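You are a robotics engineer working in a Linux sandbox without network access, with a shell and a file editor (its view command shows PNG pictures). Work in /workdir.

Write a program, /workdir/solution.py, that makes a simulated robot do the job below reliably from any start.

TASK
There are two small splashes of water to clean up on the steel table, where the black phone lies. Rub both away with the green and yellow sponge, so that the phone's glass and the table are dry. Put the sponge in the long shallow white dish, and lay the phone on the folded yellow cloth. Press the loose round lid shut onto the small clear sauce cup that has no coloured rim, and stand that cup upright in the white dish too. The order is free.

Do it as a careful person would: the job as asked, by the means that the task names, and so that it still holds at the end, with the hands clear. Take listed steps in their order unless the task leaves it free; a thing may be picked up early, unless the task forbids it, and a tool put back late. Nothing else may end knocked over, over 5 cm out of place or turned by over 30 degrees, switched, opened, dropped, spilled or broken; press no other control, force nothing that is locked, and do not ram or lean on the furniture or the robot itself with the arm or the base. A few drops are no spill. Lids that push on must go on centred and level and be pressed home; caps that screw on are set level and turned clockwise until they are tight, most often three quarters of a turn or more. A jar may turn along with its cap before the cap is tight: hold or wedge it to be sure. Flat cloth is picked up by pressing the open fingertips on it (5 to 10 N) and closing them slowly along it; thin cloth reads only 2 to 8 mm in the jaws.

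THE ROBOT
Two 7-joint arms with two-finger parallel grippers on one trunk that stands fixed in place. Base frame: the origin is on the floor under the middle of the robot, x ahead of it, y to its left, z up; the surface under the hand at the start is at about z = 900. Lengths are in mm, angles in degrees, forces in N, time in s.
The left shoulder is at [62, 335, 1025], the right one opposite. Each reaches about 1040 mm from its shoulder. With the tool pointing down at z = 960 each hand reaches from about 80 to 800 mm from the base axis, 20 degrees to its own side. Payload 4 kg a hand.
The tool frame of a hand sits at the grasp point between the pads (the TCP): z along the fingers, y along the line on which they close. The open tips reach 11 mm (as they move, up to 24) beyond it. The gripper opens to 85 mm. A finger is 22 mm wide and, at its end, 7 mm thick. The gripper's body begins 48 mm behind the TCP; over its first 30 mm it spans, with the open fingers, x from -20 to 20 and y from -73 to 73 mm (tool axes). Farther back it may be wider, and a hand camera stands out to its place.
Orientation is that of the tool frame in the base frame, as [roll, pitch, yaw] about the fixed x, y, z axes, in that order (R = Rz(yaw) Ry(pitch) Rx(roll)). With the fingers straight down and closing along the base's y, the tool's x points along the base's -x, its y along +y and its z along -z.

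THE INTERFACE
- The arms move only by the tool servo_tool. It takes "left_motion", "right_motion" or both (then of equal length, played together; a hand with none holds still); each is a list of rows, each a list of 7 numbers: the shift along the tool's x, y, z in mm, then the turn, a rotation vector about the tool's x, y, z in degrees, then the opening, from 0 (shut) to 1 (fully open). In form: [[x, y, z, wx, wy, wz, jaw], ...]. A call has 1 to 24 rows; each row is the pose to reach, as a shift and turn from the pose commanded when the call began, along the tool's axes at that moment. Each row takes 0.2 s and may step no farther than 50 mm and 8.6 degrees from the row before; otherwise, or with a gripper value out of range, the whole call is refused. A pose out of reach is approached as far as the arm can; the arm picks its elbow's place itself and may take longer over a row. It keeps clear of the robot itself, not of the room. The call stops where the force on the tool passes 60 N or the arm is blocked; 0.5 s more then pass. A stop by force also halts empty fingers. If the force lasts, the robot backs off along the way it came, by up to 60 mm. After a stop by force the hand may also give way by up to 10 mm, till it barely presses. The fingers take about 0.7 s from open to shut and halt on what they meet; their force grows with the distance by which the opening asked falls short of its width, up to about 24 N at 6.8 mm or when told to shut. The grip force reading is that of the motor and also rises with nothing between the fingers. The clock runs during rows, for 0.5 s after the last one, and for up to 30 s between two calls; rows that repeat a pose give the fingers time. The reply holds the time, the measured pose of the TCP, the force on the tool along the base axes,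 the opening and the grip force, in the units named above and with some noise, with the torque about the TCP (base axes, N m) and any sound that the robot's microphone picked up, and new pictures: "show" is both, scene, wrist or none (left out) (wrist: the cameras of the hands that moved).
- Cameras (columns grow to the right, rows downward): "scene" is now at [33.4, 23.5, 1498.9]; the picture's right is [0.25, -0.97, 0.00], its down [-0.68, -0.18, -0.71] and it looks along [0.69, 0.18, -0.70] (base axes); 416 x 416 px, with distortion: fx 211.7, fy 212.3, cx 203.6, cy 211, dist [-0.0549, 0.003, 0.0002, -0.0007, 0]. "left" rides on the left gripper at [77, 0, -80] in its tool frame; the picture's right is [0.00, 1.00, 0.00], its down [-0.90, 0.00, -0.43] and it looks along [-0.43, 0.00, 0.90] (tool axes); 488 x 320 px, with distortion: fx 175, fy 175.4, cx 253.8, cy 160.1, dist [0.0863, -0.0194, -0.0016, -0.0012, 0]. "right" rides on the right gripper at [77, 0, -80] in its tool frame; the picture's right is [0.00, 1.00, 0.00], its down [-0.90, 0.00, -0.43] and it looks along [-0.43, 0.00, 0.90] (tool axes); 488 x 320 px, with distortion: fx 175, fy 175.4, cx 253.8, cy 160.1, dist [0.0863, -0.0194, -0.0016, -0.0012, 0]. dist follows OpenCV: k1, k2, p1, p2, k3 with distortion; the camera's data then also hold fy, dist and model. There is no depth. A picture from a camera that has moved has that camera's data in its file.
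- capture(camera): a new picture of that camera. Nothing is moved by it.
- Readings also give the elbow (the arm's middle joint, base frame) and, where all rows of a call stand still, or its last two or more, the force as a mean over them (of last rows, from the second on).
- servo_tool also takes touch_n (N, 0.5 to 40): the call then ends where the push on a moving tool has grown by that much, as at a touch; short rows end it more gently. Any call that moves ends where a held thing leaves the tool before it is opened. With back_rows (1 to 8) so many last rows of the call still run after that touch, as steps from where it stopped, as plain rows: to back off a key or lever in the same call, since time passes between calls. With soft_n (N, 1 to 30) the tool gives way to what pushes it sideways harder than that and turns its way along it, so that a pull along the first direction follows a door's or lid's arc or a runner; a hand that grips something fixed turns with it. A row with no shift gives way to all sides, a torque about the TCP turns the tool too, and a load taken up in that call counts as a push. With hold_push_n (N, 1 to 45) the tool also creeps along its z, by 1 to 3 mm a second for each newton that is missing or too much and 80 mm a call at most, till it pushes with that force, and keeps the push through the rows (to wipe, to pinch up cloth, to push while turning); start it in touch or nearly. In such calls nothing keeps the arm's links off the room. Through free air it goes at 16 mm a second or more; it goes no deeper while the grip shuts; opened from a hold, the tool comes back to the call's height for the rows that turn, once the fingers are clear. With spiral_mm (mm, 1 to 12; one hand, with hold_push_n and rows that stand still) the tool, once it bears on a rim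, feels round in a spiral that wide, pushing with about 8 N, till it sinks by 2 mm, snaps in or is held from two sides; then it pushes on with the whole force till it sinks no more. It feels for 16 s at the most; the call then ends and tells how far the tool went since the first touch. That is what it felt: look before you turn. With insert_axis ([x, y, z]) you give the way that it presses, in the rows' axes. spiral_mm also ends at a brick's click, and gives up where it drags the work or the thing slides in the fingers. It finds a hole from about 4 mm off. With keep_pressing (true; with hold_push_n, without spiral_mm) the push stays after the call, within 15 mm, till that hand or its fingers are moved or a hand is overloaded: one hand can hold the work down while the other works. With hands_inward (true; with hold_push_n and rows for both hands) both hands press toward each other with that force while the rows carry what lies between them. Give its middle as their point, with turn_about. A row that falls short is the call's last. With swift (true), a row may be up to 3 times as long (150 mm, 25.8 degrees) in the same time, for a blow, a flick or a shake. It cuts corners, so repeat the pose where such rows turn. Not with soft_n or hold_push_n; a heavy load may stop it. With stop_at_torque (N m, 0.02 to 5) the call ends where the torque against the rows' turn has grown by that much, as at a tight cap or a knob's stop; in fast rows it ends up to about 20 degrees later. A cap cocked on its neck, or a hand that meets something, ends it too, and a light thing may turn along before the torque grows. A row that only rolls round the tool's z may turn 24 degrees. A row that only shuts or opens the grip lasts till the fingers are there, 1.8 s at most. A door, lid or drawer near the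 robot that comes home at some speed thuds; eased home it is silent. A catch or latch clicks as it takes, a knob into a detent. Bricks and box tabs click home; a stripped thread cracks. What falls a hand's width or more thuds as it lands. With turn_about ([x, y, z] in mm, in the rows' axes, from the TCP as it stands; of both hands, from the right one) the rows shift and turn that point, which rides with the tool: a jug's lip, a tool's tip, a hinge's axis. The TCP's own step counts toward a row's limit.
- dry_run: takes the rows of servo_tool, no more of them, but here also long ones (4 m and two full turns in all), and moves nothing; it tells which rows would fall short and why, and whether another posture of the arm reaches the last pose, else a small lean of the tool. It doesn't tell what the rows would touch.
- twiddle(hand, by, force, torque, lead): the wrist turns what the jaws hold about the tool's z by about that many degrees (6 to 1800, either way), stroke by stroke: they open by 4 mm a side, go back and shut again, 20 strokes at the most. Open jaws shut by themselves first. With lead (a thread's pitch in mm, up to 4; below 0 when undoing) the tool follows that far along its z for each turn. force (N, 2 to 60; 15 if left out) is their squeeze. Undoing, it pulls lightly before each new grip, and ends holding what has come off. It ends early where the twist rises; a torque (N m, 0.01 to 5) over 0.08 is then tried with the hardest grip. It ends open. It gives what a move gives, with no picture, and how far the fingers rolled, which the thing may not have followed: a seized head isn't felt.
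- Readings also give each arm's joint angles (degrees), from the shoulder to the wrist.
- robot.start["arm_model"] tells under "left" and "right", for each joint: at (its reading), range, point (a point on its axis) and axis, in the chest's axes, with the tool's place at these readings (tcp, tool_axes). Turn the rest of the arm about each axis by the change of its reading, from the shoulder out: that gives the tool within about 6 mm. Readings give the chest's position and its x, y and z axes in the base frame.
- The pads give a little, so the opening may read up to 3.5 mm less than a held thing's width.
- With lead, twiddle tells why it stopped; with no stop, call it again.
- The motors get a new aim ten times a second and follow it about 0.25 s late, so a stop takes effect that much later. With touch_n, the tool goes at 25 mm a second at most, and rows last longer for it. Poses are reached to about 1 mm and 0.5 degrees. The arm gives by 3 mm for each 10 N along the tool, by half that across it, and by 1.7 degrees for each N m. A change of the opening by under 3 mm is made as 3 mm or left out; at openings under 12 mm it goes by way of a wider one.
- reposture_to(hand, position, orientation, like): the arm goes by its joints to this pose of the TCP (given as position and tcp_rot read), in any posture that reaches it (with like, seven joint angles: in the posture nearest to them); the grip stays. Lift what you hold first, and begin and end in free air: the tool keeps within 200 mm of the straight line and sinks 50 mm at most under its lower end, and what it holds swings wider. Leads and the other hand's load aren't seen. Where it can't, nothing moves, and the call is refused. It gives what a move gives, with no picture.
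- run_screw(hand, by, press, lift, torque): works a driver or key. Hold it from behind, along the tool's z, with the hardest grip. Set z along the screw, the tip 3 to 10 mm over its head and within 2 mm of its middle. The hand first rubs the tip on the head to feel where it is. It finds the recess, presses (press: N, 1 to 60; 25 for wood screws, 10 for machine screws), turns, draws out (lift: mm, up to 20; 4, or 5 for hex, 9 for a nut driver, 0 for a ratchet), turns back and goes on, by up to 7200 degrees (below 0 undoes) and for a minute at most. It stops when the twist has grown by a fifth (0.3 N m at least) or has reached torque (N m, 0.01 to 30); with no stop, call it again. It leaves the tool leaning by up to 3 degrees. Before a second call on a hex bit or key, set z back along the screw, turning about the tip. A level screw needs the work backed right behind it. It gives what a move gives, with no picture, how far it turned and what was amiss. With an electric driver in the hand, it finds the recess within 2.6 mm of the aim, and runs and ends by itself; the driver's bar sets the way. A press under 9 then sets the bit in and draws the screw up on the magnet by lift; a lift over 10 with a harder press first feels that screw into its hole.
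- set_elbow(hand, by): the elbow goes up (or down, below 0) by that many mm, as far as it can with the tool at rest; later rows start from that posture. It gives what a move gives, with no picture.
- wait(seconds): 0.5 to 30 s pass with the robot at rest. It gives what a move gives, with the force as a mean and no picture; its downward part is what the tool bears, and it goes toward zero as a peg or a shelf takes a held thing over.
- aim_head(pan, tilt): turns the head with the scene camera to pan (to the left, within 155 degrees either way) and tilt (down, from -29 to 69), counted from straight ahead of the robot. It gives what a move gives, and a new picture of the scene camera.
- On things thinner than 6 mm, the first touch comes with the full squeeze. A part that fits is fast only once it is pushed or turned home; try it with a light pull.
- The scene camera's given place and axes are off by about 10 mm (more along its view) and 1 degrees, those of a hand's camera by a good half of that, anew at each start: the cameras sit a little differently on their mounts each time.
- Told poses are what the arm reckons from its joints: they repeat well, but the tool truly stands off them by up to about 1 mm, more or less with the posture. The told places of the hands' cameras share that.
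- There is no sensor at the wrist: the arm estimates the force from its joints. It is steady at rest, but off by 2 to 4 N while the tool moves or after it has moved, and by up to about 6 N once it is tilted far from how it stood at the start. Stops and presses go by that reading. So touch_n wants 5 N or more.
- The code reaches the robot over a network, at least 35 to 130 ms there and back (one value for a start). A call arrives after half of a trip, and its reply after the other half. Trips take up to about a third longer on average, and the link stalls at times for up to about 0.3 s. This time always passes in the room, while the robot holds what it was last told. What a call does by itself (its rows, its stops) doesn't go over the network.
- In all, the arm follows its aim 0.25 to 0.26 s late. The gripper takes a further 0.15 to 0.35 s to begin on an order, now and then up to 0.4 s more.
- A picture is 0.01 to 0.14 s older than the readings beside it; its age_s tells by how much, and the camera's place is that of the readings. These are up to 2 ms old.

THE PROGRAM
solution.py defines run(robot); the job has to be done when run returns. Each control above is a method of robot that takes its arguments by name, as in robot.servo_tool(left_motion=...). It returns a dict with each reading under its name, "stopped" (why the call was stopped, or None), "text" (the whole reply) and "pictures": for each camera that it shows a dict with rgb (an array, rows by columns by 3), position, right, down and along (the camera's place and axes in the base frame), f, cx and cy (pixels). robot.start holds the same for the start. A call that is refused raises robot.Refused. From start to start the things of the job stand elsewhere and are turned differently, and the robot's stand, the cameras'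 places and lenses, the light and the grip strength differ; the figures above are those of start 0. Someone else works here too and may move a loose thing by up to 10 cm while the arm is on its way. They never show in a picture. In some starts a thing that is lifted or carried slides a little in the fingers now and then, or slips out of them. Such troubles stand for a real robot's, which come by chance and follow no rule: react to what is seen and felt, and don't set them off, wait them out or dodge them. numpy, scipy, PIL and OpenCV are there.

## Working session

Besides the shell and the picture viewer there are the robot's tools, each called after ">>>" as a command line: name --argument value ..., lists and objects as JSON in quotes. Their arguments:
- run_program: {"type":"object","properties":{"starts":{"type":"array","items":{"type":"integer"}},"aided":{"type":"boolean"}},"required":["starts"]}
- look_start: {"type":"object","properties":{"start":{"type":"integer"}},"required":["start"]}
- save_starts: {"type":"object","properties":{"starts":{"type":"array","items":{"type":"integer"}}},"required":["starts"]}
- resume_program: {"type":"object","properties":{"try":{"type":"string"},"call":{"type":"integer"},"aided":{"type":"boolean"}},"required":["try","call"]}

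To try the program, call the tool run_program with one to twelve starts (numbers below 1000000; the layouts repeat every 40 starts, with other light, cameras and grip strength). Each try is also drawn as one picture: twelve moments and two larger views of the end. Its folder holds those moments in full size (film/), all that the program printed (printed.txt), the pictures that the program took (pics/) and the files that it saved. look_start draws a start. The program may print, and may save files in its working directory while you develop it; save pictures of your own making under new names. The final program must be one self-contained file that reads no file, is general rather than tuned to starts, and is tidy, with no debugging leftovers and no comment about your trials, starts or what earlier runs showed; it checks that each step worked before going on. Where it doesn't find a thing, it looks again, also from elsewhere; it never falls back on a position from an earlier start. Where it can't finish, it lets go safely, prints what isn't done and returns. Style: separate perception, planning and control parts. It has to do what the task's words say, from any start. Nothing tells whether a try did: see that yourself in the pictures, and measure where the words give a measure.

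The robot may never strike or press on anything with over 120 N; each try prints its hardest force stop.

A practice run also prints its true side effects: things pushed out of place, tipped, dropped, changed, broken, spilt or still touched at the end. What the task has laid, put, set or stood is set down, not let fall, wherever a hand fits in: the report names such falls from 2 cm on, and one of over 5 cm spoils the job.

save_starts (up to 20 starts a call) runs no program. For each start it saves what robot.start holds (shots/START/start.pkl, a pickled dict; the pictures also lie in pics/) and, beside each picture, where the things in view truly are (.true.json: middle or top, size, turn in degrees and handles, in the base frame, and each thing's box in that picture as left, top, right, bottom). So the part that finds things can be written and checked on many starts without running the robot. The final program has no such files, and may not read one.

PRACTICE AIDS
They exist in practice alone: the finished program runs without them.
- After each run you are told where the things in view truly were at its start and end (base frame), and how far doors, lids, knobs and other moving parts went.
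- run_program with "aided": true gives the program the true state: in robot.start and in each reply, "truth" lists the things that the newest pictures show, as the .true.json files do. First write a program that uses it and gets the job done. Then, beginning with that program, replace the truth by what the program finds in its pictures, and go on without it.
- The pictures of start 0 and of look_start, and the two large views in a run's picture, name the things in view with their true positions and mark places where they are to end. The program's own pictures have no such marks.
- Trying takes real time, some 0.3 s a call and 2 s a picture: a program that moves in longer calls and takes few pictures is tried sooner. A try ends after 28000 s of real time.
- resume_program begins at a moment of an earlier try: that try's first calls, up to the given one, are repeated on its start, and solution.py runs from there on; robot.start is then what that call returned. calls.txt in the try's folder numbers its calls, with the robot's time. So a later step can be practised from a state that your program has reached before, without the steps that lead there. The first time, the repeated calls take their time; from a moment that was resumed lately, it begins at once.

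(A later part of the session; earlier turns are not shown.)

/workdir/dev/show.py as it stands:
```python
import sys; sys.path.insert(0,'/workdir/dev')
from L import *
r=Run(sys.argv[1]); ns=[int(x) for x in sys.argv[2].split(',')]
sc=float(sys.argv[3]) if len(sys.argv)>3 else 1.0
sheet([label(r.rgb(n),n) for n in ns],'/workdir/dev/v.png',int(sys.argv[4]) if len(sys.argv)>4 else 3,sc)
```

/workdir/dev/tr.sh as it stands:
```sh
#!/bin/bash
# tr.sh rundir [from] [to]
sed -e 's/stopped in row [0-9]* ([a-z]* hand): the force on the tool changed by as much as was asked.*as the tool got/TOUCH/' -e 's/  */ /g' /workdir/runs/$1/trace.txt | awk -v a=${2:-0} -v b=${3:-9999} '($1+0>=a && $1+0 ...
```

>>> run_program --starts '[39,33,32,0]' --aided true

```text
start 39: the program ran to its end; ended at 799 s after 423 calls; force stops 0; side effects: none; picture: runs/024_start39/film.png
truly, at the start (base frame, mm): sponge middle [456.0, -1.0, 916.0]; ladle rest top [502.0, 239.0, 904.0], turned -3.0 degrees; sauce cup middle [609.0, -21.0, 920.0], turned -54.0 degrees; ladle rest middle [502.0, 239.0, 912.0], turned -3.0 degrees; mobile phone middle [750.0, -194.0, 904.0], turned -64.0 degrees; folded cleaning cloth middle [706.0, 144.0, 910.0], turned 105.0 degrees; lid side flap middle [590.0, -332.0, 933.0], turned to 15.7 degrees (shut 104.0, open 0.0); lid side flap middle [824.0, 275.0, 1016.0], turned to -0.0 degrees (shut 101.0, open 0.0); rice meal box middle [735.0, 395.0, 929.0], turned -88.0 degrees
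truly, at the end (base frame, mm): sponge middle [499.0, 195.0, 920.0]; ladle rest top [502.0, 239.0, 904.0], turned -3.0 degrees; sauce cup middle [505.0, 298.0, 924.0], turned -17.0 degrees; ladle rest middle [502.0, 239.0, 912.0], turned -3.0 degrees; mobile phone middle [693.0, 136.0, 925.0], turned -57.0 degrees; folded cleaning cloth middle [705.0, 146.0, 910.0], turned 104.0 degrees; box lid middle [479.0, -618.0, 961.0], turned to 98.4 degrees (shut 98.0, open 0.0); fried-chicken box middle [508.0, -606.0, 959.0], turned -67.0 degrees; sauce cup lid middle [505.0, 298.0, 942.0], turned -62.0 degrees; box lid middle [565.0, -444.0, 916.0], turned to 7.8 degrees (shut 98.0, open 0.0); lid side flap middle [550.0, -559.0, 908.0], turned to 1.3 degrees (shut 104.0, open 0.0); box lid middle [588.0, -492.0, 916.0], turned to 9.8 degrees (shut 98.0, open 0.0); fried-chicken box middle [649.0, -465.0, 987.0], turned 80.0 degrees; fried-chicken box middle [654.0, -550.0, 982.0], turned 54.0 degrees; lid side flap middle [590.0, -332.0, 933.0], turned to 15.7 degrees (shut 104.0, open 0.0); corner tab middle [670.0, 556.0, 901.0], turned to 0.0 degrees (shut 89.0, open 0.0)
truly, parts that move: lid side flap turns from 104 (shut) to 0 (open) degrees: 15.7 at the start, 15.7 to 15.7 on the way, 15.7 at the end; lid side flap turns from 101 (shut) to 0 (open) degrees: -0 at the start, -0 to -0 on the way, -0 at the end; lid side flap turns from 104 (shut) to 0 (open) degrees: 15.7 at the start, 1.3 to 15.7 on the way, 15.7 at the end; box lid turns from 98 (shut) to 0 (open) degrees: 98.4 at the start, 98.4 to 98.4 on the way, 98.4 at the end; box lid turns from 98 (shut) to 0 (open) degrees: 7.8 at the start, 7.8 to 7.8 on the way, 7.8 at the end; box lid turns from 98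 (shut) to 0 (open) degrees: 9.8 at the start, 9.8 to 9.8 on the way, 9.8 at the end; lid side flap turns from 104 (shut) to 0 (open) degrees: 1.3 at the start, 1.3 to 1.3 on the way, 1.3 at the end; corner tab turns from 89 (shut) to 0 (open) degrees: 0 at the start, 0 to 0 on the way, 0 at the end
Trouble: injected drop.
Trouble: the shut cup met nothing to rest on.
Trouble: the shut cup met nothing to rest on.
Trouble: the shut cup met nothing to rest on.
Trouble: the shut cup met nothing to rest on.
Trouble: injected drop.

start 33: the program ran to its end; ended at 1528 s after 720 calls; force stops 0; side effects: mobile phone was let fall 3 cm into its place; picture: runs/024_start33/film.png
truly, at the start (base frame, mm): sponge middle [540.0, -10.0, 916.0]; ladle rest top [524.0, 221.0, 904.0], turned -12.0 degrees; sauce cup middle [655.0, -61.0, 920.0], turned 70.0 degrees; ladle rest middle [524.0, 221.0, 912.0], turned -12.0 degrees; mobile phone middle [800.0, -194.0, 904.0], turned -64.0 degrees; folded cleaning cloth middle [755.0, 142.0, 910.0], turned 111.0 degrees; lid side flap middle [640.0, -332.0, 933.0], turned to 15.7 degrees (shut 104.0, open 0.0)
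truly, at the end (base frame, mm): sponge middle [507.0, 165.0, 920.0]; ladle rest top [524.0, 221.0, 904.0], turned -12.0 degrees; sauce cup middle [538.0, 279.0, 924.0], turned 86.0 degrees; ladle rest middle [524.0, 221.0, 912.0], turned -12.0 degrees; mobile phone middle [760.0, 9.0, 904.0], turned -67.0 degrees; folded cleaning cloth middle [754.0, 146.0, 910.0], turned 112.0 degrees; lid side flap middle [515.0, -526.0, 965.0], turned to 99.4 degrees (shut 104.0, open 0.0); box lid middle [529.0, -618.0, 961.0], turned to 98.4 degrees (shut 98.0, open 0.0); fried-chicken box middle [558.0, -606.0, 959.0], turned -67.0 degrees; sauce cup lid middle [538.0, 279.0, 942.0], turned -78.0 degrees; box lid middle [616.0, -444.0, 916.0], turned to 7.8 degrees (shut 98.0, open 0.0); lid side flap middle [600.0, -559.0, 908.0], turned to 1.3 degrees (shut 104.0, open 0.0); box lid middle [639.0, -491.0, 916.0], turned to 9.8 degrees (shut 98.0, open 0.0); fried-chicken box middle [699.0, -465.0, 987.0], turned 80.0 degrees; lid side flap middle [640.0, -332.0, 933.0], turned to 15.7 degrees (shut 104.0, open 0.0); fried-chicken box middle [704.0, -550.0, 982.0], turned 54.0 degrees
truly, parts that move: lid side flap turns from 104 (shut) to 0 (open) degrees: 15.7 at the start, 0 to 15.7 on the way, 1.3 at the end; box lid turns from 98 (shut) to 0 (open) degrees: 98.4 at the start, 98.4 to 98.4 on the way, 98.4 at the end; box lid turns from 98 (shut) to 0 (open) degrees: 7.8 at the start, 7.8 to 7.8 on the way, 7.8 at the end; lid side flap turns from 104 (shut) to 0 (open) degrees: 15.7 at the start, 15.7 to 15.7 on the way, 15.7 at the end; lid side flap turns from 104 (shut) to 0 (open) degrees: 1.3 at the start, 1.3 to 1.3 on the way, 1.3 at the end; box lid turns from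 98 (shut) to 0 (open) degrees: 9.8 at the start, 9.8 to 9.8 on the way, 9.8 at the end; corner tab turns from 89 (shut) to 0 (open) degrees: 0 at the start, 0 to 0 on the way, 0 at the end; corner tab turns from 88 (shut) to 0 (open) degrees: 0 at the start, 0 to 0 on the way, 0 at the end
Trouble: injected drop.
Trouble: injected drop.
Trouble: no hand gets a hold on the phone.
Trouble: no hand gets a hold on the phone.
Trouble: no hand gets a hold on the phone.
Trouble: no hand gets a hold on the phone.
Trouble: no hand gets a hold on the phone.
Trouble: no hand gets a hold on the phone.
Trouble: no hand gets a hold on the phone.
Trouble: no hand gets a hold on the phone.
Trouble: no hand gets a hold on the phone.
Trouble: no hand gets a hold on the phone.
Trouble: no hand gets a hold on the phone.
Trouble: no hand gets a hold on the phone.
Not done: the phone is not on the cloth.
Not done: the result is not checked.

start 32: the program ran to its end; ended at 772 s after 382 calls; force stops 0; side effects: none; picture: runs/024_start32/film.png
truly, at the start (base frame, mm): sponge middle [433.0, -24.0, 916.0]; ladle rest top [470.0, 265.0, 904.0], turned 6.0 degrees; sauce cup middle [671.0, -51.0, 920.0], turned 0.0 degrees; ladle rest middle [470.0, 265.0, 912.0], turned 6.0 degrees; mobile phone middle [750.0, -194.0, 904.0], turned -64.0 degrees; folded cleaning cloth middle [674.0, 136.0, 910.0], turned 91.0 degrees; lid side flap middle [590.0, -332.0, 933.0], turned to 15.7 degrees (shut 104.0, open 0.0); lid side flap middle [824.0, 275.0, 1016.0], turned to -0.0 degrees (shut 101.0, open 0.0); rice meal box middle [735.0, 395.0, 929.0], turned -88.0 degrees
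truly, at the end (base frame, mm): sponge middle [477.0, 389.0, 920.0]; ladle rest top [479.0, 351.0, 904.0], turned 3.0 degrees; sauce cup middle [482.0, 293.0, 924.0], turned 17.0 degrees; ladle rest middle [479.0, 351.0, 912.0], turned 3.0 degrees; mobile phone middle [671.0, 132.0, 925.0], turned -58.0 degrees; folded cleaning cloth middle [674.0, 139.0, 910.0], turned 90.0 degrees; box lid middle [479.0, -618.0, 961.0], turned to 98.4 degrees (shut 98.0, open 0.0); fried-chicken box middle [508.0, -606.0, 959.0], turned -67.0 degrees; sauce cup lid middle [482.0, 293.0, 942.0], turned -58.0 degrees; box lid middle [565.0, -444.0, 916.0], turned to 7.8 degrees (shut 98.0, open 0.0); lid side flap middle [550.0, -559.0, 908.0], turned to 1.3 degrees (shut 104.0, open 0.0); box lid middle [588.0, -492.0, 916.0], turned to 9.8 degrees (shut 98.0, open 0.0); fried-chicken box middle [649.0, -465.0, 987.0], turned 80.0 degrees; fried-chicken box middle [654.0, -550.0, 982.0], turned 54.0 degrees; lid side flap middle [590.0, -332.0, 933.0], turned to 15.7 degrees (shut 104.0, open 0.0); corner tab middle [670.0, 556.0, 901.0], turned to 0.0 degrees (shut 89.0, open 0.0)
truly, parts that move: lid side flap turns from 104 (shut) to 0 (open) degrees: 15.7 at the start, 15.7 to 15.7 on the way, 15.7 at the end; lid side flap turns from 101 (shut) to 0 (open) degrees: -0 at the start, -0 to -0 on the way, -0 at the end; lid side flap turns from 104 (shut) to 0 (open) degrees: 15.7 at the start, 1.3 to 15.7 on the way, 1.3 at the end; box lid turns from 98 (shut) to 0 (open) degrees: 98.4 at the start, 98.4 to 98.4 on the way, 98.4 at the end; box lid turns from 98 (shut) to 0 (open) degrees: 7.8 at the start, 7.8 to 7.8 on the way, 7.8 at the end; box lid turns from 98 (shut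) to 0 (open) degrees: 9.8 at the start, 9.8 to 9.8 on the way, 9.8 at the end; lid side flap turns from 104 (shut) to 0 (open) degrees: 1.3 at the start, 1.3 to 1.3 on the way, 1.3 at the end; corner tab turns from 89 (shut) to 0 (open) degrees: 0 at the start, 0 to 0 on the way, 0 at the end
Trouble: injected drop.
Trouble: the left arm did not arrive (stopped in row 20 (left hand): the arm was blocked (hand on something outside); the commanded pose is now the measured one).
Trouble: injected drop.

start 0: the program ran to its end; ended at 367 s after 207 calls; force stops 0; side effects: none; picture: runs/024_start0/film.png
truly, at the start (base frame, mm): sponge middle [489.0, 93.0, 916.0]; ladle rest top [548.0, 311.0, 904.0], turned 27.0 degrees; sauce cup middle [674.0, -34.0, 920.0], turned 93.0 degrees; ladle rest middle [548.0, 311.0, 912.0], turned 27.0 degrees; mobile phone middle [781.0, -188.0, 904.0], turned 19.0 degrees; folded cleaning cloth middle [780.0, 155.0, 910.0], turned -90.0 degrees; lid side flap middle [640.0, -332.0, 933.0], turned to 15.7 degrees (shut 104.0, open 0.0); box lid middle [615.0, -444.0, 916.0], turned to 7.8 degrees (shut 98.0, open 0.0); fried-chicken box middle [699.0, -465.0, 987.0], turned 80.0 degrees
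truly, at the end (base frame, mm): sponge middle [570.0, 257.0, 920.0]; ladle rest top [548.0, 311.0, 904.0], turned 27.0 degrees; sauce cup middle [523.0, 362.0, 924.0], turned 135.0 degrees; ladle rest middle [548.0, 311.0, 912.0], turned 27.0 degrees; mobile phone middle [777.0, 156.0, 925.0], turned 74.0 degrees; folded cleaning cloth middle [780.0, 155.0, 910.0], turned -90.0 degrees; lid side flap middle [515.0, -527.0, 965.0], turned to 99.4 degrees (shut 104.0, open 0.0); box lid middle [529.0, -618.0, 961.0], turned to 98.4 degrees (shut 98.0, open 0.0); sauce cup lid middle [523.0, 362.0, 942.0], turned -32.0 degrees; fried-chicken box middle [558.0, -606.0, 959.0], turned -67.0 degrees; box lid middle [615.0, -444.0, 916.0], turned to 7.8 degrees (shut 98.0, open 0.0); lid side flap middle [600.0, -559.0, 908.0], turned to 1.3 degrees (shut 104.0, open 0.0); box lid middle [638.0, -492.0, 916.0], turned to 9.8 degrees (shut 98.0, open 0.0); fried-chicken box middle [699.0, -465.0, 987.0], turned 80.0 degrees; lid side flap middle [640.0, -332.0, 933.0], turned to 15.7 degrees (shut 104.0, open 0.0); fried-chicken box middle [704.0, -550.0, 982.0], turned 54.0 degrees
truly, parts that move: lid side flap turns from 104 (shut) to 0 (open) degrees: 15.7 at the start, 1.3 to 15.7 on the way, 1.3 at the end; box lid turns from 98 (shut) to 0 (open) degrees: 7.8 at the start, 1.5 to 7.8 on the way, 1.5 at the end; box lid turns from 98 (shut) to 0 (open) degrees: 98.4 at the start, 98.4 to 98.4 on the way, 98.4 at the end; box lid turns from 98 (shut) to 0 (open) degrees: 7.8 at the start, 7.8 to 7.8 on the way, 7.8 at the end; lid side flap turns from 104 (shut) to 0 (open) degrees: 15.7 at the start, 15.7 to 15.7 on the way, 15.7 at the end; box lid turns from 98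 (shut) to 0 (open) degrees: 9.8 at the start, 9.8 to 9.8 on the way, 9.8 at the end; lid side flap turns from 104 (shut) to 0 (open) degrees: 1.3 at the start, 1.3 to 1.3 on the way, 1.3 at the end; lid side flap turns from 104 (shut) to 0 (open) degrees: 3.6 at the start, 3.6 to 3.6 on the way, 3.6 at the end
```

```bash
cd /workdir; T(){ dev/tr.sh $1 $2 $3 ${4:-125} | grep -v " \. [lr] .*w [0-9.]* *$" | grep -vE "match -> (cloth|dish|sponge)|see_hold|let_go|take_stock|inspect"; }; grep -n "FAULT\|!!" runs/024_start39/trace.txt runs/024_start32/trace.txt | cut -c6-110; T 024_start39 50 105
```

```text
024_start39/trace.txt:36: 52  112.6        FAULT dropped
024_start39/trace.txt:37: 52  112.6        !! Trouble('injected drop')
024_start39/trace.txt:135:149  281.1        !! Trouble('the shut cup met nothing to rest on')
024_start39/trace.txt:147:153  293.1            !! Trouble('the shut cup met nothing to rest on')
024_start39/trace.txt:156:157  302.0            !! Trouble('the shut cup met nothing to rest on')
024_start39/trace.txt:164:161  310.5            !! Trouble('the shut cup met nothing to rest on')
024_start39/trace.txt:371:339  637.2      FAULT dropped
024_start39/trace.txt:372:339  637.2      !! Trouble('injected drop')
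024_start32/trace.txt:36: 52  111.8        FAULT dropped
024_start32/trace.txt:37: 52  111.8        !! Trouble('injected drop')
024_start32/trace.txt:67: 95  221.5      !! Trouble('the left arm did not arrive (stopped in row 20 (left
024_start32/trace.txt:376:299  609.0      FAULT dropped
024_start32/trace.txt:377:299  609.0      !! Trouble('injected drop')
 50 110.3 truth moved sauce cup lid [610.0, -21.0, 953.0] -> [609.0, -21.0, 939.0] 0
 52 112.6 FAULT dropped
 52 112.6 !! Trouble('injected drop')
 75 149.1 match -> phone [ 749.8 -195.1] yaw 26 base 900.0 s=0.84 err [-0.2 -1.1] z 904.0 tilt 0
 75 149.1 match -> shut cup [609.6 -21.9] yaw 0 base 900.0 s=0.76 err [ 0.6 -0.9] z 939.0 tilt 0
 75 149.1 match -> lid [615.4 -28. ] yaw 0 base 900.0 s=0.54 err [ 6.4 -7. ] z 939.0 tilt 0
 75 149.1 match -> cup [609.3 -21.6] yaw 0 base 900.0 s=0.62 err [ 0.3 -0.6] z 920.0 tilt 0
 77 178.0 match -> shut cup [609.7 -22.1] yaw 0 base 900.0 s=0.78 err [ 0.7 -1.1] z 939.0 tilt 0
 77 178.0 stow_cup
 77 178.0 pick shut cup 
 80 188.6 match -> shut cup [611.2 -22.8] yaw 0 base 900.0 s=0.76 err [ 2.2 -1.8] z 939.0 tilt 0
 82 189.9 match -> shut cup [611.3 -22.7] yaw -0 base 900.0 s=0.70 err [ 2.3 -1.7] z 939.0 tilt 0
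 82 189.9 line_up -> left lean 26.0 heading -30 stretch 554
 85 194.2 match -> shut cup [610.6 -22.3] yaw 0 base 900.0 s=0.64 err [ 1.6 -1.3] z 939.0 tilt 0
 87 197.4 truth moved sauce cup lid [609.0, -21.0, 939.0] -> [609.0, -21.0, 974.0] 1
 89 198.4 truth moved sauce cup lid [609.0, -21.0, 974.0] -> [609.0, -21.0, 981.0] 1
 90 200.1 truth moved sauce cup lid [609.0, -21.0, 981.0] -> [564.0, 56.0, 981.0] 0
 91 200.1 fit_lid
 91 200.1 bring cup 
 92 201.6 truth moved sauce cup lid [564.0, 56.0, 981.0] -> [564.0, 57.0, 955.0] 1
 93 201.6 match -> cup [612.1 -23.5] yaw -0 base 900.0 s=0.71 err [ 3.1 -2.5] z 920.0 tilt 0
 94 203.5 truth moved sauce cup [609.0, -21.0, 920.0] -> [625.0, -32.0, 920.0] 0
 94 203.5 truth moved sauce cup lid [564.0, 57.0, 955.0] -> [613.0, -24.0, 955.0] 1
 95 203.5 match -> cup [632.6 -33. ] yaw 0 base 900.0 s=0.30 err [ 7.6 -1. ] z 920.0 tilt 0
 95 203.5 has_moved -> False
 97 205.8 truth moved sauce cup lid [613.0, -24.0, 955.0] -> [613.0, -24.0, 950.0] 0
 98 207.9 truth moved sauce cup lid [613.0, -24.0, 950.0] -> [613.0, -24.0, 944.0] 0
 98 207.9 . l [615.8 -25.8 941.8] F [-0.7 0. 2.9] w 77.7 TOUCH 
 98 207.9 lower -> 5.3
```

```bash
cd /workdir; T(){ dev/tr.sh $1 $2 $3 ${4:-125} | grep -vE "match -> (cloth|dish|sponge)|see_hold|let_go|take_stock|inspect"; }; T 024_start39 99 142 110 | grep -v "truth moved.*\[\(.*\), \(.*\), 9[5-9].*-> \[\1" | head -48; echo; T 024_start32 75 125 | grep -v " \. [lr] .*w [0-9.]* *$"
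```

```text
 99 209.1 . l [616.4 -26.6 941.3] F [-1.3 1.3 5.3] w 77.7 
100 210.4 . l [615.9 -27. 940.2] F [ 0.8 -0.5 9.3] w 77.7 
101 214.6 . l [616.2 -27.7 940.1] F [ 0. -2.6 5.4] w 77.7 
102 215.9 . l [616.5 -27.7 939.9] F [-0.9 -1.3 7.5] w 77.7 
103 217.1 . l [616.3 -27.6 939.3] F [-0.6 -1.9 8.5] w 77.7 
104 218.3 . l [616.1 -28.4 937.9] F [-1.5 -1.8 10.3] w 77.7 
105 222.6 . l [616.5 -28.6 937.5] F [ 1.1 -2.4 11.1] w 77.7 
106 223.8 . l [616. -28.2 937.6] F [ 0.3 -1.3 13.5] w 77.7 
107 225.0 . l [616.3 -28.4 937.5] F [-0.2 -0.7 17.4] w 77.7 
108 226.3 . l [616.2 -28.2 937.3] F [-0.3 -1.1 19.6] w 77.7 
109 227.5 . l [616.1 -28.3 935.8] F [ 0.6 -0.2 21.2] w 77.7 
110 228.9 . l [615.2 -26. 937.8] F [ 1.3 -2.2 1.7] w 77.7 
111 230.3 . l [615.2 -26.3 938. ] F [ 1.3 -2.1 1.7] w 85.2 
112 232.2 . l [ 589. -10.5 1001.3] F [ 0.3 -1.3 1.2] w 85.2 
112 232.2 press_lid
113 232.2 match -> shut cup [615.5 -26.3] yaw 0 base 900.0 s=0.74 err [ 3.5 -2.3] z 941.0 tilt 12
114 233.5 . l [ 614.5 -26.5 1008.1] F [-0.7 0.2 1.3] w 85.2 
115 235.5 . l [ 615. -26.6 1008.4] F [-1. 0.2 1.4] w 0.0 
116 237.3 . l [614.7 -25.8 978.8] F [ 1. -1.7 1.6] w 0.0 
117 239.7 . l [615. -26.3 974.2] F [-0.5 -1.3 2.7] w 0.0 TOUCH 
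118 240.9 . l [615.2 -26.4 973.7] F [-0.7 -1.2 5.9] w 0.0 
119 242.1 . l [615.1 -26.4 973.4] F [-0.8 -1.4 7.5] w 0.0 
120 243.3 . l [614.9 -26.2 973.2] F [-1.1 -1.7 10.6] w 0.0 
121 244.8 . l [615. -26.6 972.7] F [-1.7 -1.1 12.9] w 0.0 
122 246.0 . l [615.2 -26.8 972.6] F [-2. -0.8 15.3] w 0.0 
123 247.2 . l [615.4 -27.5 972.6] F [-2.4 -0.4 17.7] w 0.0 
124 248.5 . l [615.3 -27.7 972.4] F [-1.5 -0.9 21.3] w 0.0 
125 249.8 . l [615.3 -28. 972.3] F [-1.9 -0.5 23.7] w 0.0 
126 251.0 . l [615.1 -28.4 972. ] F [-2.2 -0.1 25.9] w 0.0 
127 252.4 . l [615. -25.9 974.8] F [ 0.4 -1.1 -0.1] w 0.0 
128 253.9 . l [ 614.9 -26.2 1018.5] F [-0.7 -3. 0.4] w 0.0 
129 255.7 . l [ 614.6 -26. 1018.9] F [-0.2 0.1 0.6] w 85.2 
129 255.7 stow_cup
129 255.7 pick shut cup 
131 257.7 match -> shut cup [615.2 -27.2] yaw 0 base 900.0 s=0.71 err [ 3.2 -2.2] z 941.0 tilt 12
133 258.9 match -> shut cup [615.1 -27.2] yaw 0 base 900.0 s=0.66 err [ 3.1 -2.2] z 941.0 tilt 12
133 258.9 line_up -> left lean 26.0 heading -30 stretch 560
134 261.5 . l [613. -25.1 944.3] F [-0.1 -0.3 2.8] w 85.2 
135 263.1 . l [615.8 -27.5 935.9] F [ 1.3 -1.7 2.5] w 85.2 
136 263.1 match -> shut cup [617.9 -24.5] yaw -0 base 900.0 s=0.54 err [5.9 0.5] z 941.0 tilt 12
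138 266.4 truth moved sauce cup lid [612.0, -25.0, 941.0] -> [612.0, -25.0, 976.0] 12
140 267.5 truth moved sauce cup lid [612.0, -25.0, 976.0] -> [611.0, -25.0, 983.0] 12
141 269.2 truth moved sauce cup lid [611.0, -25.0, 983.0] -> [567.0, 53.0, 983.0] 12
142 269.2 bring dish 

 75 146.6 match -> phone [ 751.3 -194.6] yaw 26 base 900.0 s=0.85 err [ 1.3 -0.6] z 904.0 tilt 0
 75 146.6 match -> shut cup [639.3 -95.2] yaw 0 base 900.0 s=0.44 err [-5.7 -3.2] z 927.0 tilt 37
 75 146.6 match -> lid [672.1 -56.9] yaw -0 base 900.0 s=0.41 err [27.1 35.1] z 927.0 tilt 37
 75 146.6 match -> cup [671.8 -51.2] yaw -0 base 900.0 s=0.53 err [ 0.8 -0.2] z 920.0 tilt 0
 77 176.0 match -> lid [645.7 -92.5] yaw -0 base 900.0 s=0.44 err [ 0.7 -0.5] z 927.0 tilt 37
 79 177.7 match -> lid [648.5 -96.1] yaw -0 base 900.0 s=0.39 err [ 3.5 -4.1] z 927.0 tilt 37
 81 180.7 match -> lid [647.9 -87.3] yaw 0 base 900.0 s=0.32 err [2.9 4.7] z 927.0 tilt 37
 81 180.7 match -> lid [626.1 87.8] yaw -0 base 920.0 s=0.30 err [-18.9 179.8] z 927.0 tilt 37
 84 193.4 match -> lid [631.6 95.1] yaw 0 base 920.0 s=0.30 err [-13.4 187.1] z 927.0 tilt 37
 86 195.2 match -> lid [637.2 99.3] yaw -0 base 920.0 s=0.31 err [ -7.8 191.3] z 927.0 tilt 37
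 88 198.0 match -> lid [624.5 88.5] yaw 0 base 920.0 s=0.29 err [-20.5 180.5] z 927.0 tilt 37
 88 198.0 match -> lid [434.4 360.2] yaw 0 base 904.0 s=0.30 err [-210.6 452.2] z 927.0 tilt 37
 89 205.3 truth moved ladle rest [470.0, 265.0, 912.0] -> [474.0, 308.0, 912.0] 0
 90 205.3 truth moved ladle rest [474.0, 308.0, 912.0] -> [476.0, 324.0, 912.0] 0
 90 205.3 match -> lid [487.3 410. ] yaw 0 base 900.0 s=0.17 err [-157.7 502. ] z 927.0 tilt 37
 91 207.5 truth moved ladle rest [476.0, 324.0, 912.0] -> [479.0, 351.0, 912.0] 0
 92 207.5 match -> lid [456.7 244.1] yaw -0 base 904.0 s=0.21 err [-188.3 336.1] z 927.0 tilt 37
 94 210.7 match -> lid [452.1 250.7] yaw 0 base 904.0 s=0.20 err [-192.9 342.7] z 927.0 tilt 37
 94 210.7 match -> lid [929.2 29.2] yaw 0 base 900.0 s=0.27 err [284.2 121.2] z 927.0 tilt 37
 95 221.5 . l [ 902.6 34.6 1014.4] F [-1.6 -0.3 0.9] w 85.5 stopped in row 20 (left hand): the arm was blocked (hand on somet
 95 221.5 !! Trouble('the left arm did not arrive (stopped in row 20 (left hand): the arm was blocked (hand on something outs
 96 226.9 . l [ 412.2 342.2 1122.9] F [-3.2 0. 0.2] w 85.3 ['stops so far: 1']
 98 230.2 . l [ 587.3 282.6 1125.1] F [-0.9 -1.2 -1. ] w 85.3 ['stops so far: 1']
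100 233.5 . l [ 677.3 104.4 1123.7] F [-1.6 0.1 0. ] w 85.3 ['stops so far: 1']
102 236.1 . l [ 546.6 63.8 1125.6] F [-2.3 0.2 -1.3] w 85.3 ['stops so far: 1']
104 239.1 . l [ 385.2 151.4 1125.5] F [-1.2 0.6 -2.1] w 85.3 ['stops so far: 1']
106 242.1 . l [ 340.9 486.4 1199.8] F [-1.5 -1.8 -0.9] w 85.3 ['stops so far: 1']
107 245.0 . r [ 433.5 -193.8 1121.2] F [-0.9 0.9 -1.3] w 85.3 ['stops so far: 1']
109 247.2 . r [ 625.5 -205.8 1124.7] F [ 0.5 -0.3 -3.5] w 85.3 ['stops so far: 1']
111 249.8 . r [ 687.1 -77.7 1125.6] F [ 2. 0.2 -1.9] w 85.3 ['stops so far: 1']
113 252.1 . r [ 568. -44.3 1123.8] F [ 1.4 1.6 -1.1] w 85.3 ['stops so far: 1']
115 254.8 . r [ 406. -45.2 1124.8] F [ 0.3 0.5 -1.2] w 85.3 ['stops so far: 1']
116 254.8 match -> phone [ 751.2 -194.5] yaw 26 base 900.0 s=0.87 err [ 1.2 -0.5] z 904.0 tilt 0
116 254.8 match -> shut cup [640.3 -98.2] yaw -0 base 900.0 s=0.41 err [-4.7 -6.2] z 927.0 tilt 37
116 254.8 match -> lid [708.2 92.7] yaw -0 base 920.0 s=0.33 err [ 63.2 184.7] z 927.0 tilt 37
116 254.8 match -> cup [671.7 -50.9] yaw -0 base 900.0 s=0.52 err [0.7 0.1] z 920.0 tilt 0
117 279.7 . r [ 597.6 -116.2 971.7] F [-0.3 2.3 -0.9] w 85.3 ['stops so far: 1']
118 279.7 match -> lid [646.4 -92. ] yaw -0 base 900.0 s=0.42 err [ 1.4 -0. ] z 927.0 tilt 37
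119 281.5 . r [573.8 -54.5 999.7] F [ 0.5 0.3 -2.3] w 85.3 ['stops so far: 1']
120 281.5 match -> lid [650.2 -97.4] yaw -0 base 900.0 s=0.40 err [ 5.2 -5.4] z 927.0 tilt 37
121 284.5 . r [ 622.9 -176.5 997.2] F [ 1. 1.1 -0.7] w 85.3 ['stops so far: 1']
122 284.5 match -> lid [649.2 -86.4] yaw -0 base 900.0 s=0.32 err [4.2 5.6] z 927.0 tilt 37
122 284.5 match -> lid [708.2 92.7] yaw -0 base 920.0 s=0.33 err [ 63.2 184.7] z 927.0 tilt 37
123 293.4 . r [ 341.1 -485.8 1201.3] F [ 0.8 2.5 -1.9] w 85.3 ['stops so far: 1']
124 298.1 . l [661. 109.3 991.6] F [ 0.5 -0.2 -2.1] w 85.3 ['stops so far: 1']
125 298.1 match -> lid [710.3 99. ] yaw -0 base 920.0 s=0.30 err [ 65.3 191. ] z 927.0 tilt 37
```

```bash
cd /workdir; T(){ dev/tr.sh $1 $2 $3 ${4:-125} | grep -vE "match -> (cloth|dish|sponge|shut|lid|cup)|see_hold|let_go|take_stock|inspect"; }; n=$(grep FAULT runs/024_start33/trace.txt | tail -1 | awk '{print $1}'); T 024_start33 $((n-3)) $((n+75)) | grep -v " \. [lr] .*w [0-9.]* *$"; n=$(grep FAULT runs/024_start32/trace.txt | tail -1 | awk '{print $1}');  T 024_start32 $((n-3)) $((n+75)) | grep -E "truth|pull|line_up|lower" | head -14; T 024_start32 140 175 | grep -E "truth|pull|line_up|lower" | head; python dev/show.py 024_start32 100,111 1.0 2
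```

```text
257 477.5 truth moved mobile phone [748.0, -30.0, 939.0] -> [749.0, 13.0, 940.0] 0
258 478.8 truth moved mobile phone [749.0, 13.0, 940.0] -> [760.0, 9.0, 904.0] 0
258 478.8 truth moved folded cleaning cloth [755.0, 142.0, 910.0] -> [754.0, 146.0, 910.0] 0
260 481.5 FAULT dropped
260 481.5 !! Trouble('injected drop')
284 519.3 match -> phone [759.4 9.7] yaw 23 base 900.0 s=0.91 err [-0.6 0.7] z 904.0 tilt 0
287 548.0 stow_phone
287 548.0 check_dry splash
294 559.7 wetness -> splash 0.43
294 559.7 check_dry phone
301 572.0 match -> phone [759.4 9.8] yaw 23 base 900.0 s=0.94 err [-0.6 0.8] z 904.0 tilt 0
301 572.0 wetness -> phone 0.27
301 572.0 pick phone 
301 572.0 pull_free phone 
301 572.0 !! Trouble('no hand gets a hold on the phone')
322 604.9 match -> phone [759.7 9.5] yaw 23 base 900.0 s=0.91 err [-0.3 0.5] z 904.0 tilt 0
325 633.2 stow_phone
325 633.2 check_dry splash
332 644.2 wetness -> splash 0.37
332 644.2 check_dry phone
296 605.3 truth moved mobile phone [667.0, -34.0, 939.0] -> [671.0, 36.0, 939.0] 0
297 606.8 truth moved mobile phone [671.0, 36.0, 939.0] -> [672.0, 34.0, 919.0] 12
339 704.9 pull_free phone 
348 728.3 truth moved mobile phone [672.0, 34.0, 919.0] -> [607.0, -16.0, 904.0] 0
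356 737.3 line_up -> right lean 26.0 heading 30 stretch 527
361 745.1 truth moved mobile phone [608.0, -17.0, 905.0] -> [608.0, -17.0, 939.0] 1
363 747.2 truth moved mobile phone [608.0, -17.0, 939.0] -> [637.0, 83.0, 939.0] 0
365 748.7 truth moved mobile phone [637.0, 83.0, 939.0] -> [671.0, 133.0, 939.0] 0
368 750.9 truth moved mobile phone [672.0, 132.0, 940.0] -> [671.0, 132.0, 933.0] 0
369 754.1 truth moved mobile phone [671.0, 132.0, 933.0] -> [670.0, 133.0, 925.0] 0
369 754.1 lower -> 0.5
144 346.6 pull_free lid 
151 361.1 truth moved sauce cup lid [645.0, -92.0, 927.0] -> [631.0, -114.0, 905.0] 0
159 369.9 line_up -> right lean 26.0 heading 30 stretch 509
164 378.2 truth moved sauce cup lid [631.0, -114.0, 905.0] -> [631.0, -114.0, 953.0] 0
166 380.1 truth moved sauce cup lid [632.0, -114.0, 953.0] -> [625.0, -129.0, 953.0] 0
168 382.4 truth moved sauce cup lid [625.0, -129.0, 953.0] -> [670.0, -51.0, 954.0] 0
171 385.2 truth moved sauce cup lid [670.0, -51.0, 953.0] -> [670.0, -51.0, 947.0] 0
172 388.4 truth moved sauce cup lid [670.0, -51.0, 947.0] -> [670.0, -51.0, 939.0] 0
172 388.4 lower -> 1.9Traceback (most recent call last):
  File "/workdir/dev/show.py", line 5, in <module>
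    sheet([label(r.rgb(n),n) for n in ns],'/workdir/dev/v.png',int(sys.argv[4]) if len(sys.argv)>4 else 3,sc)
                 ~~~~~^^^
  File "/workdir/dev/L.py", line 17, in rgb
    def rgb(s,n): return np.array(Image.open(s.files[s.byn[n]]).convert('RGB'))
                                                     ~~~~~^^^
KeyError: 100
```

View /workdir/start0/pics/000_scene.png

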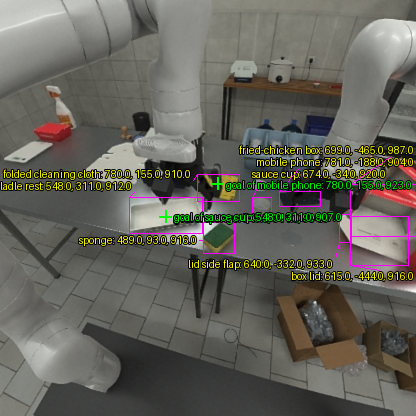

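```bash
cd /workdir; python dev/show.py 024_start32 101,112 1.2 2
```

```text
(no output)
```

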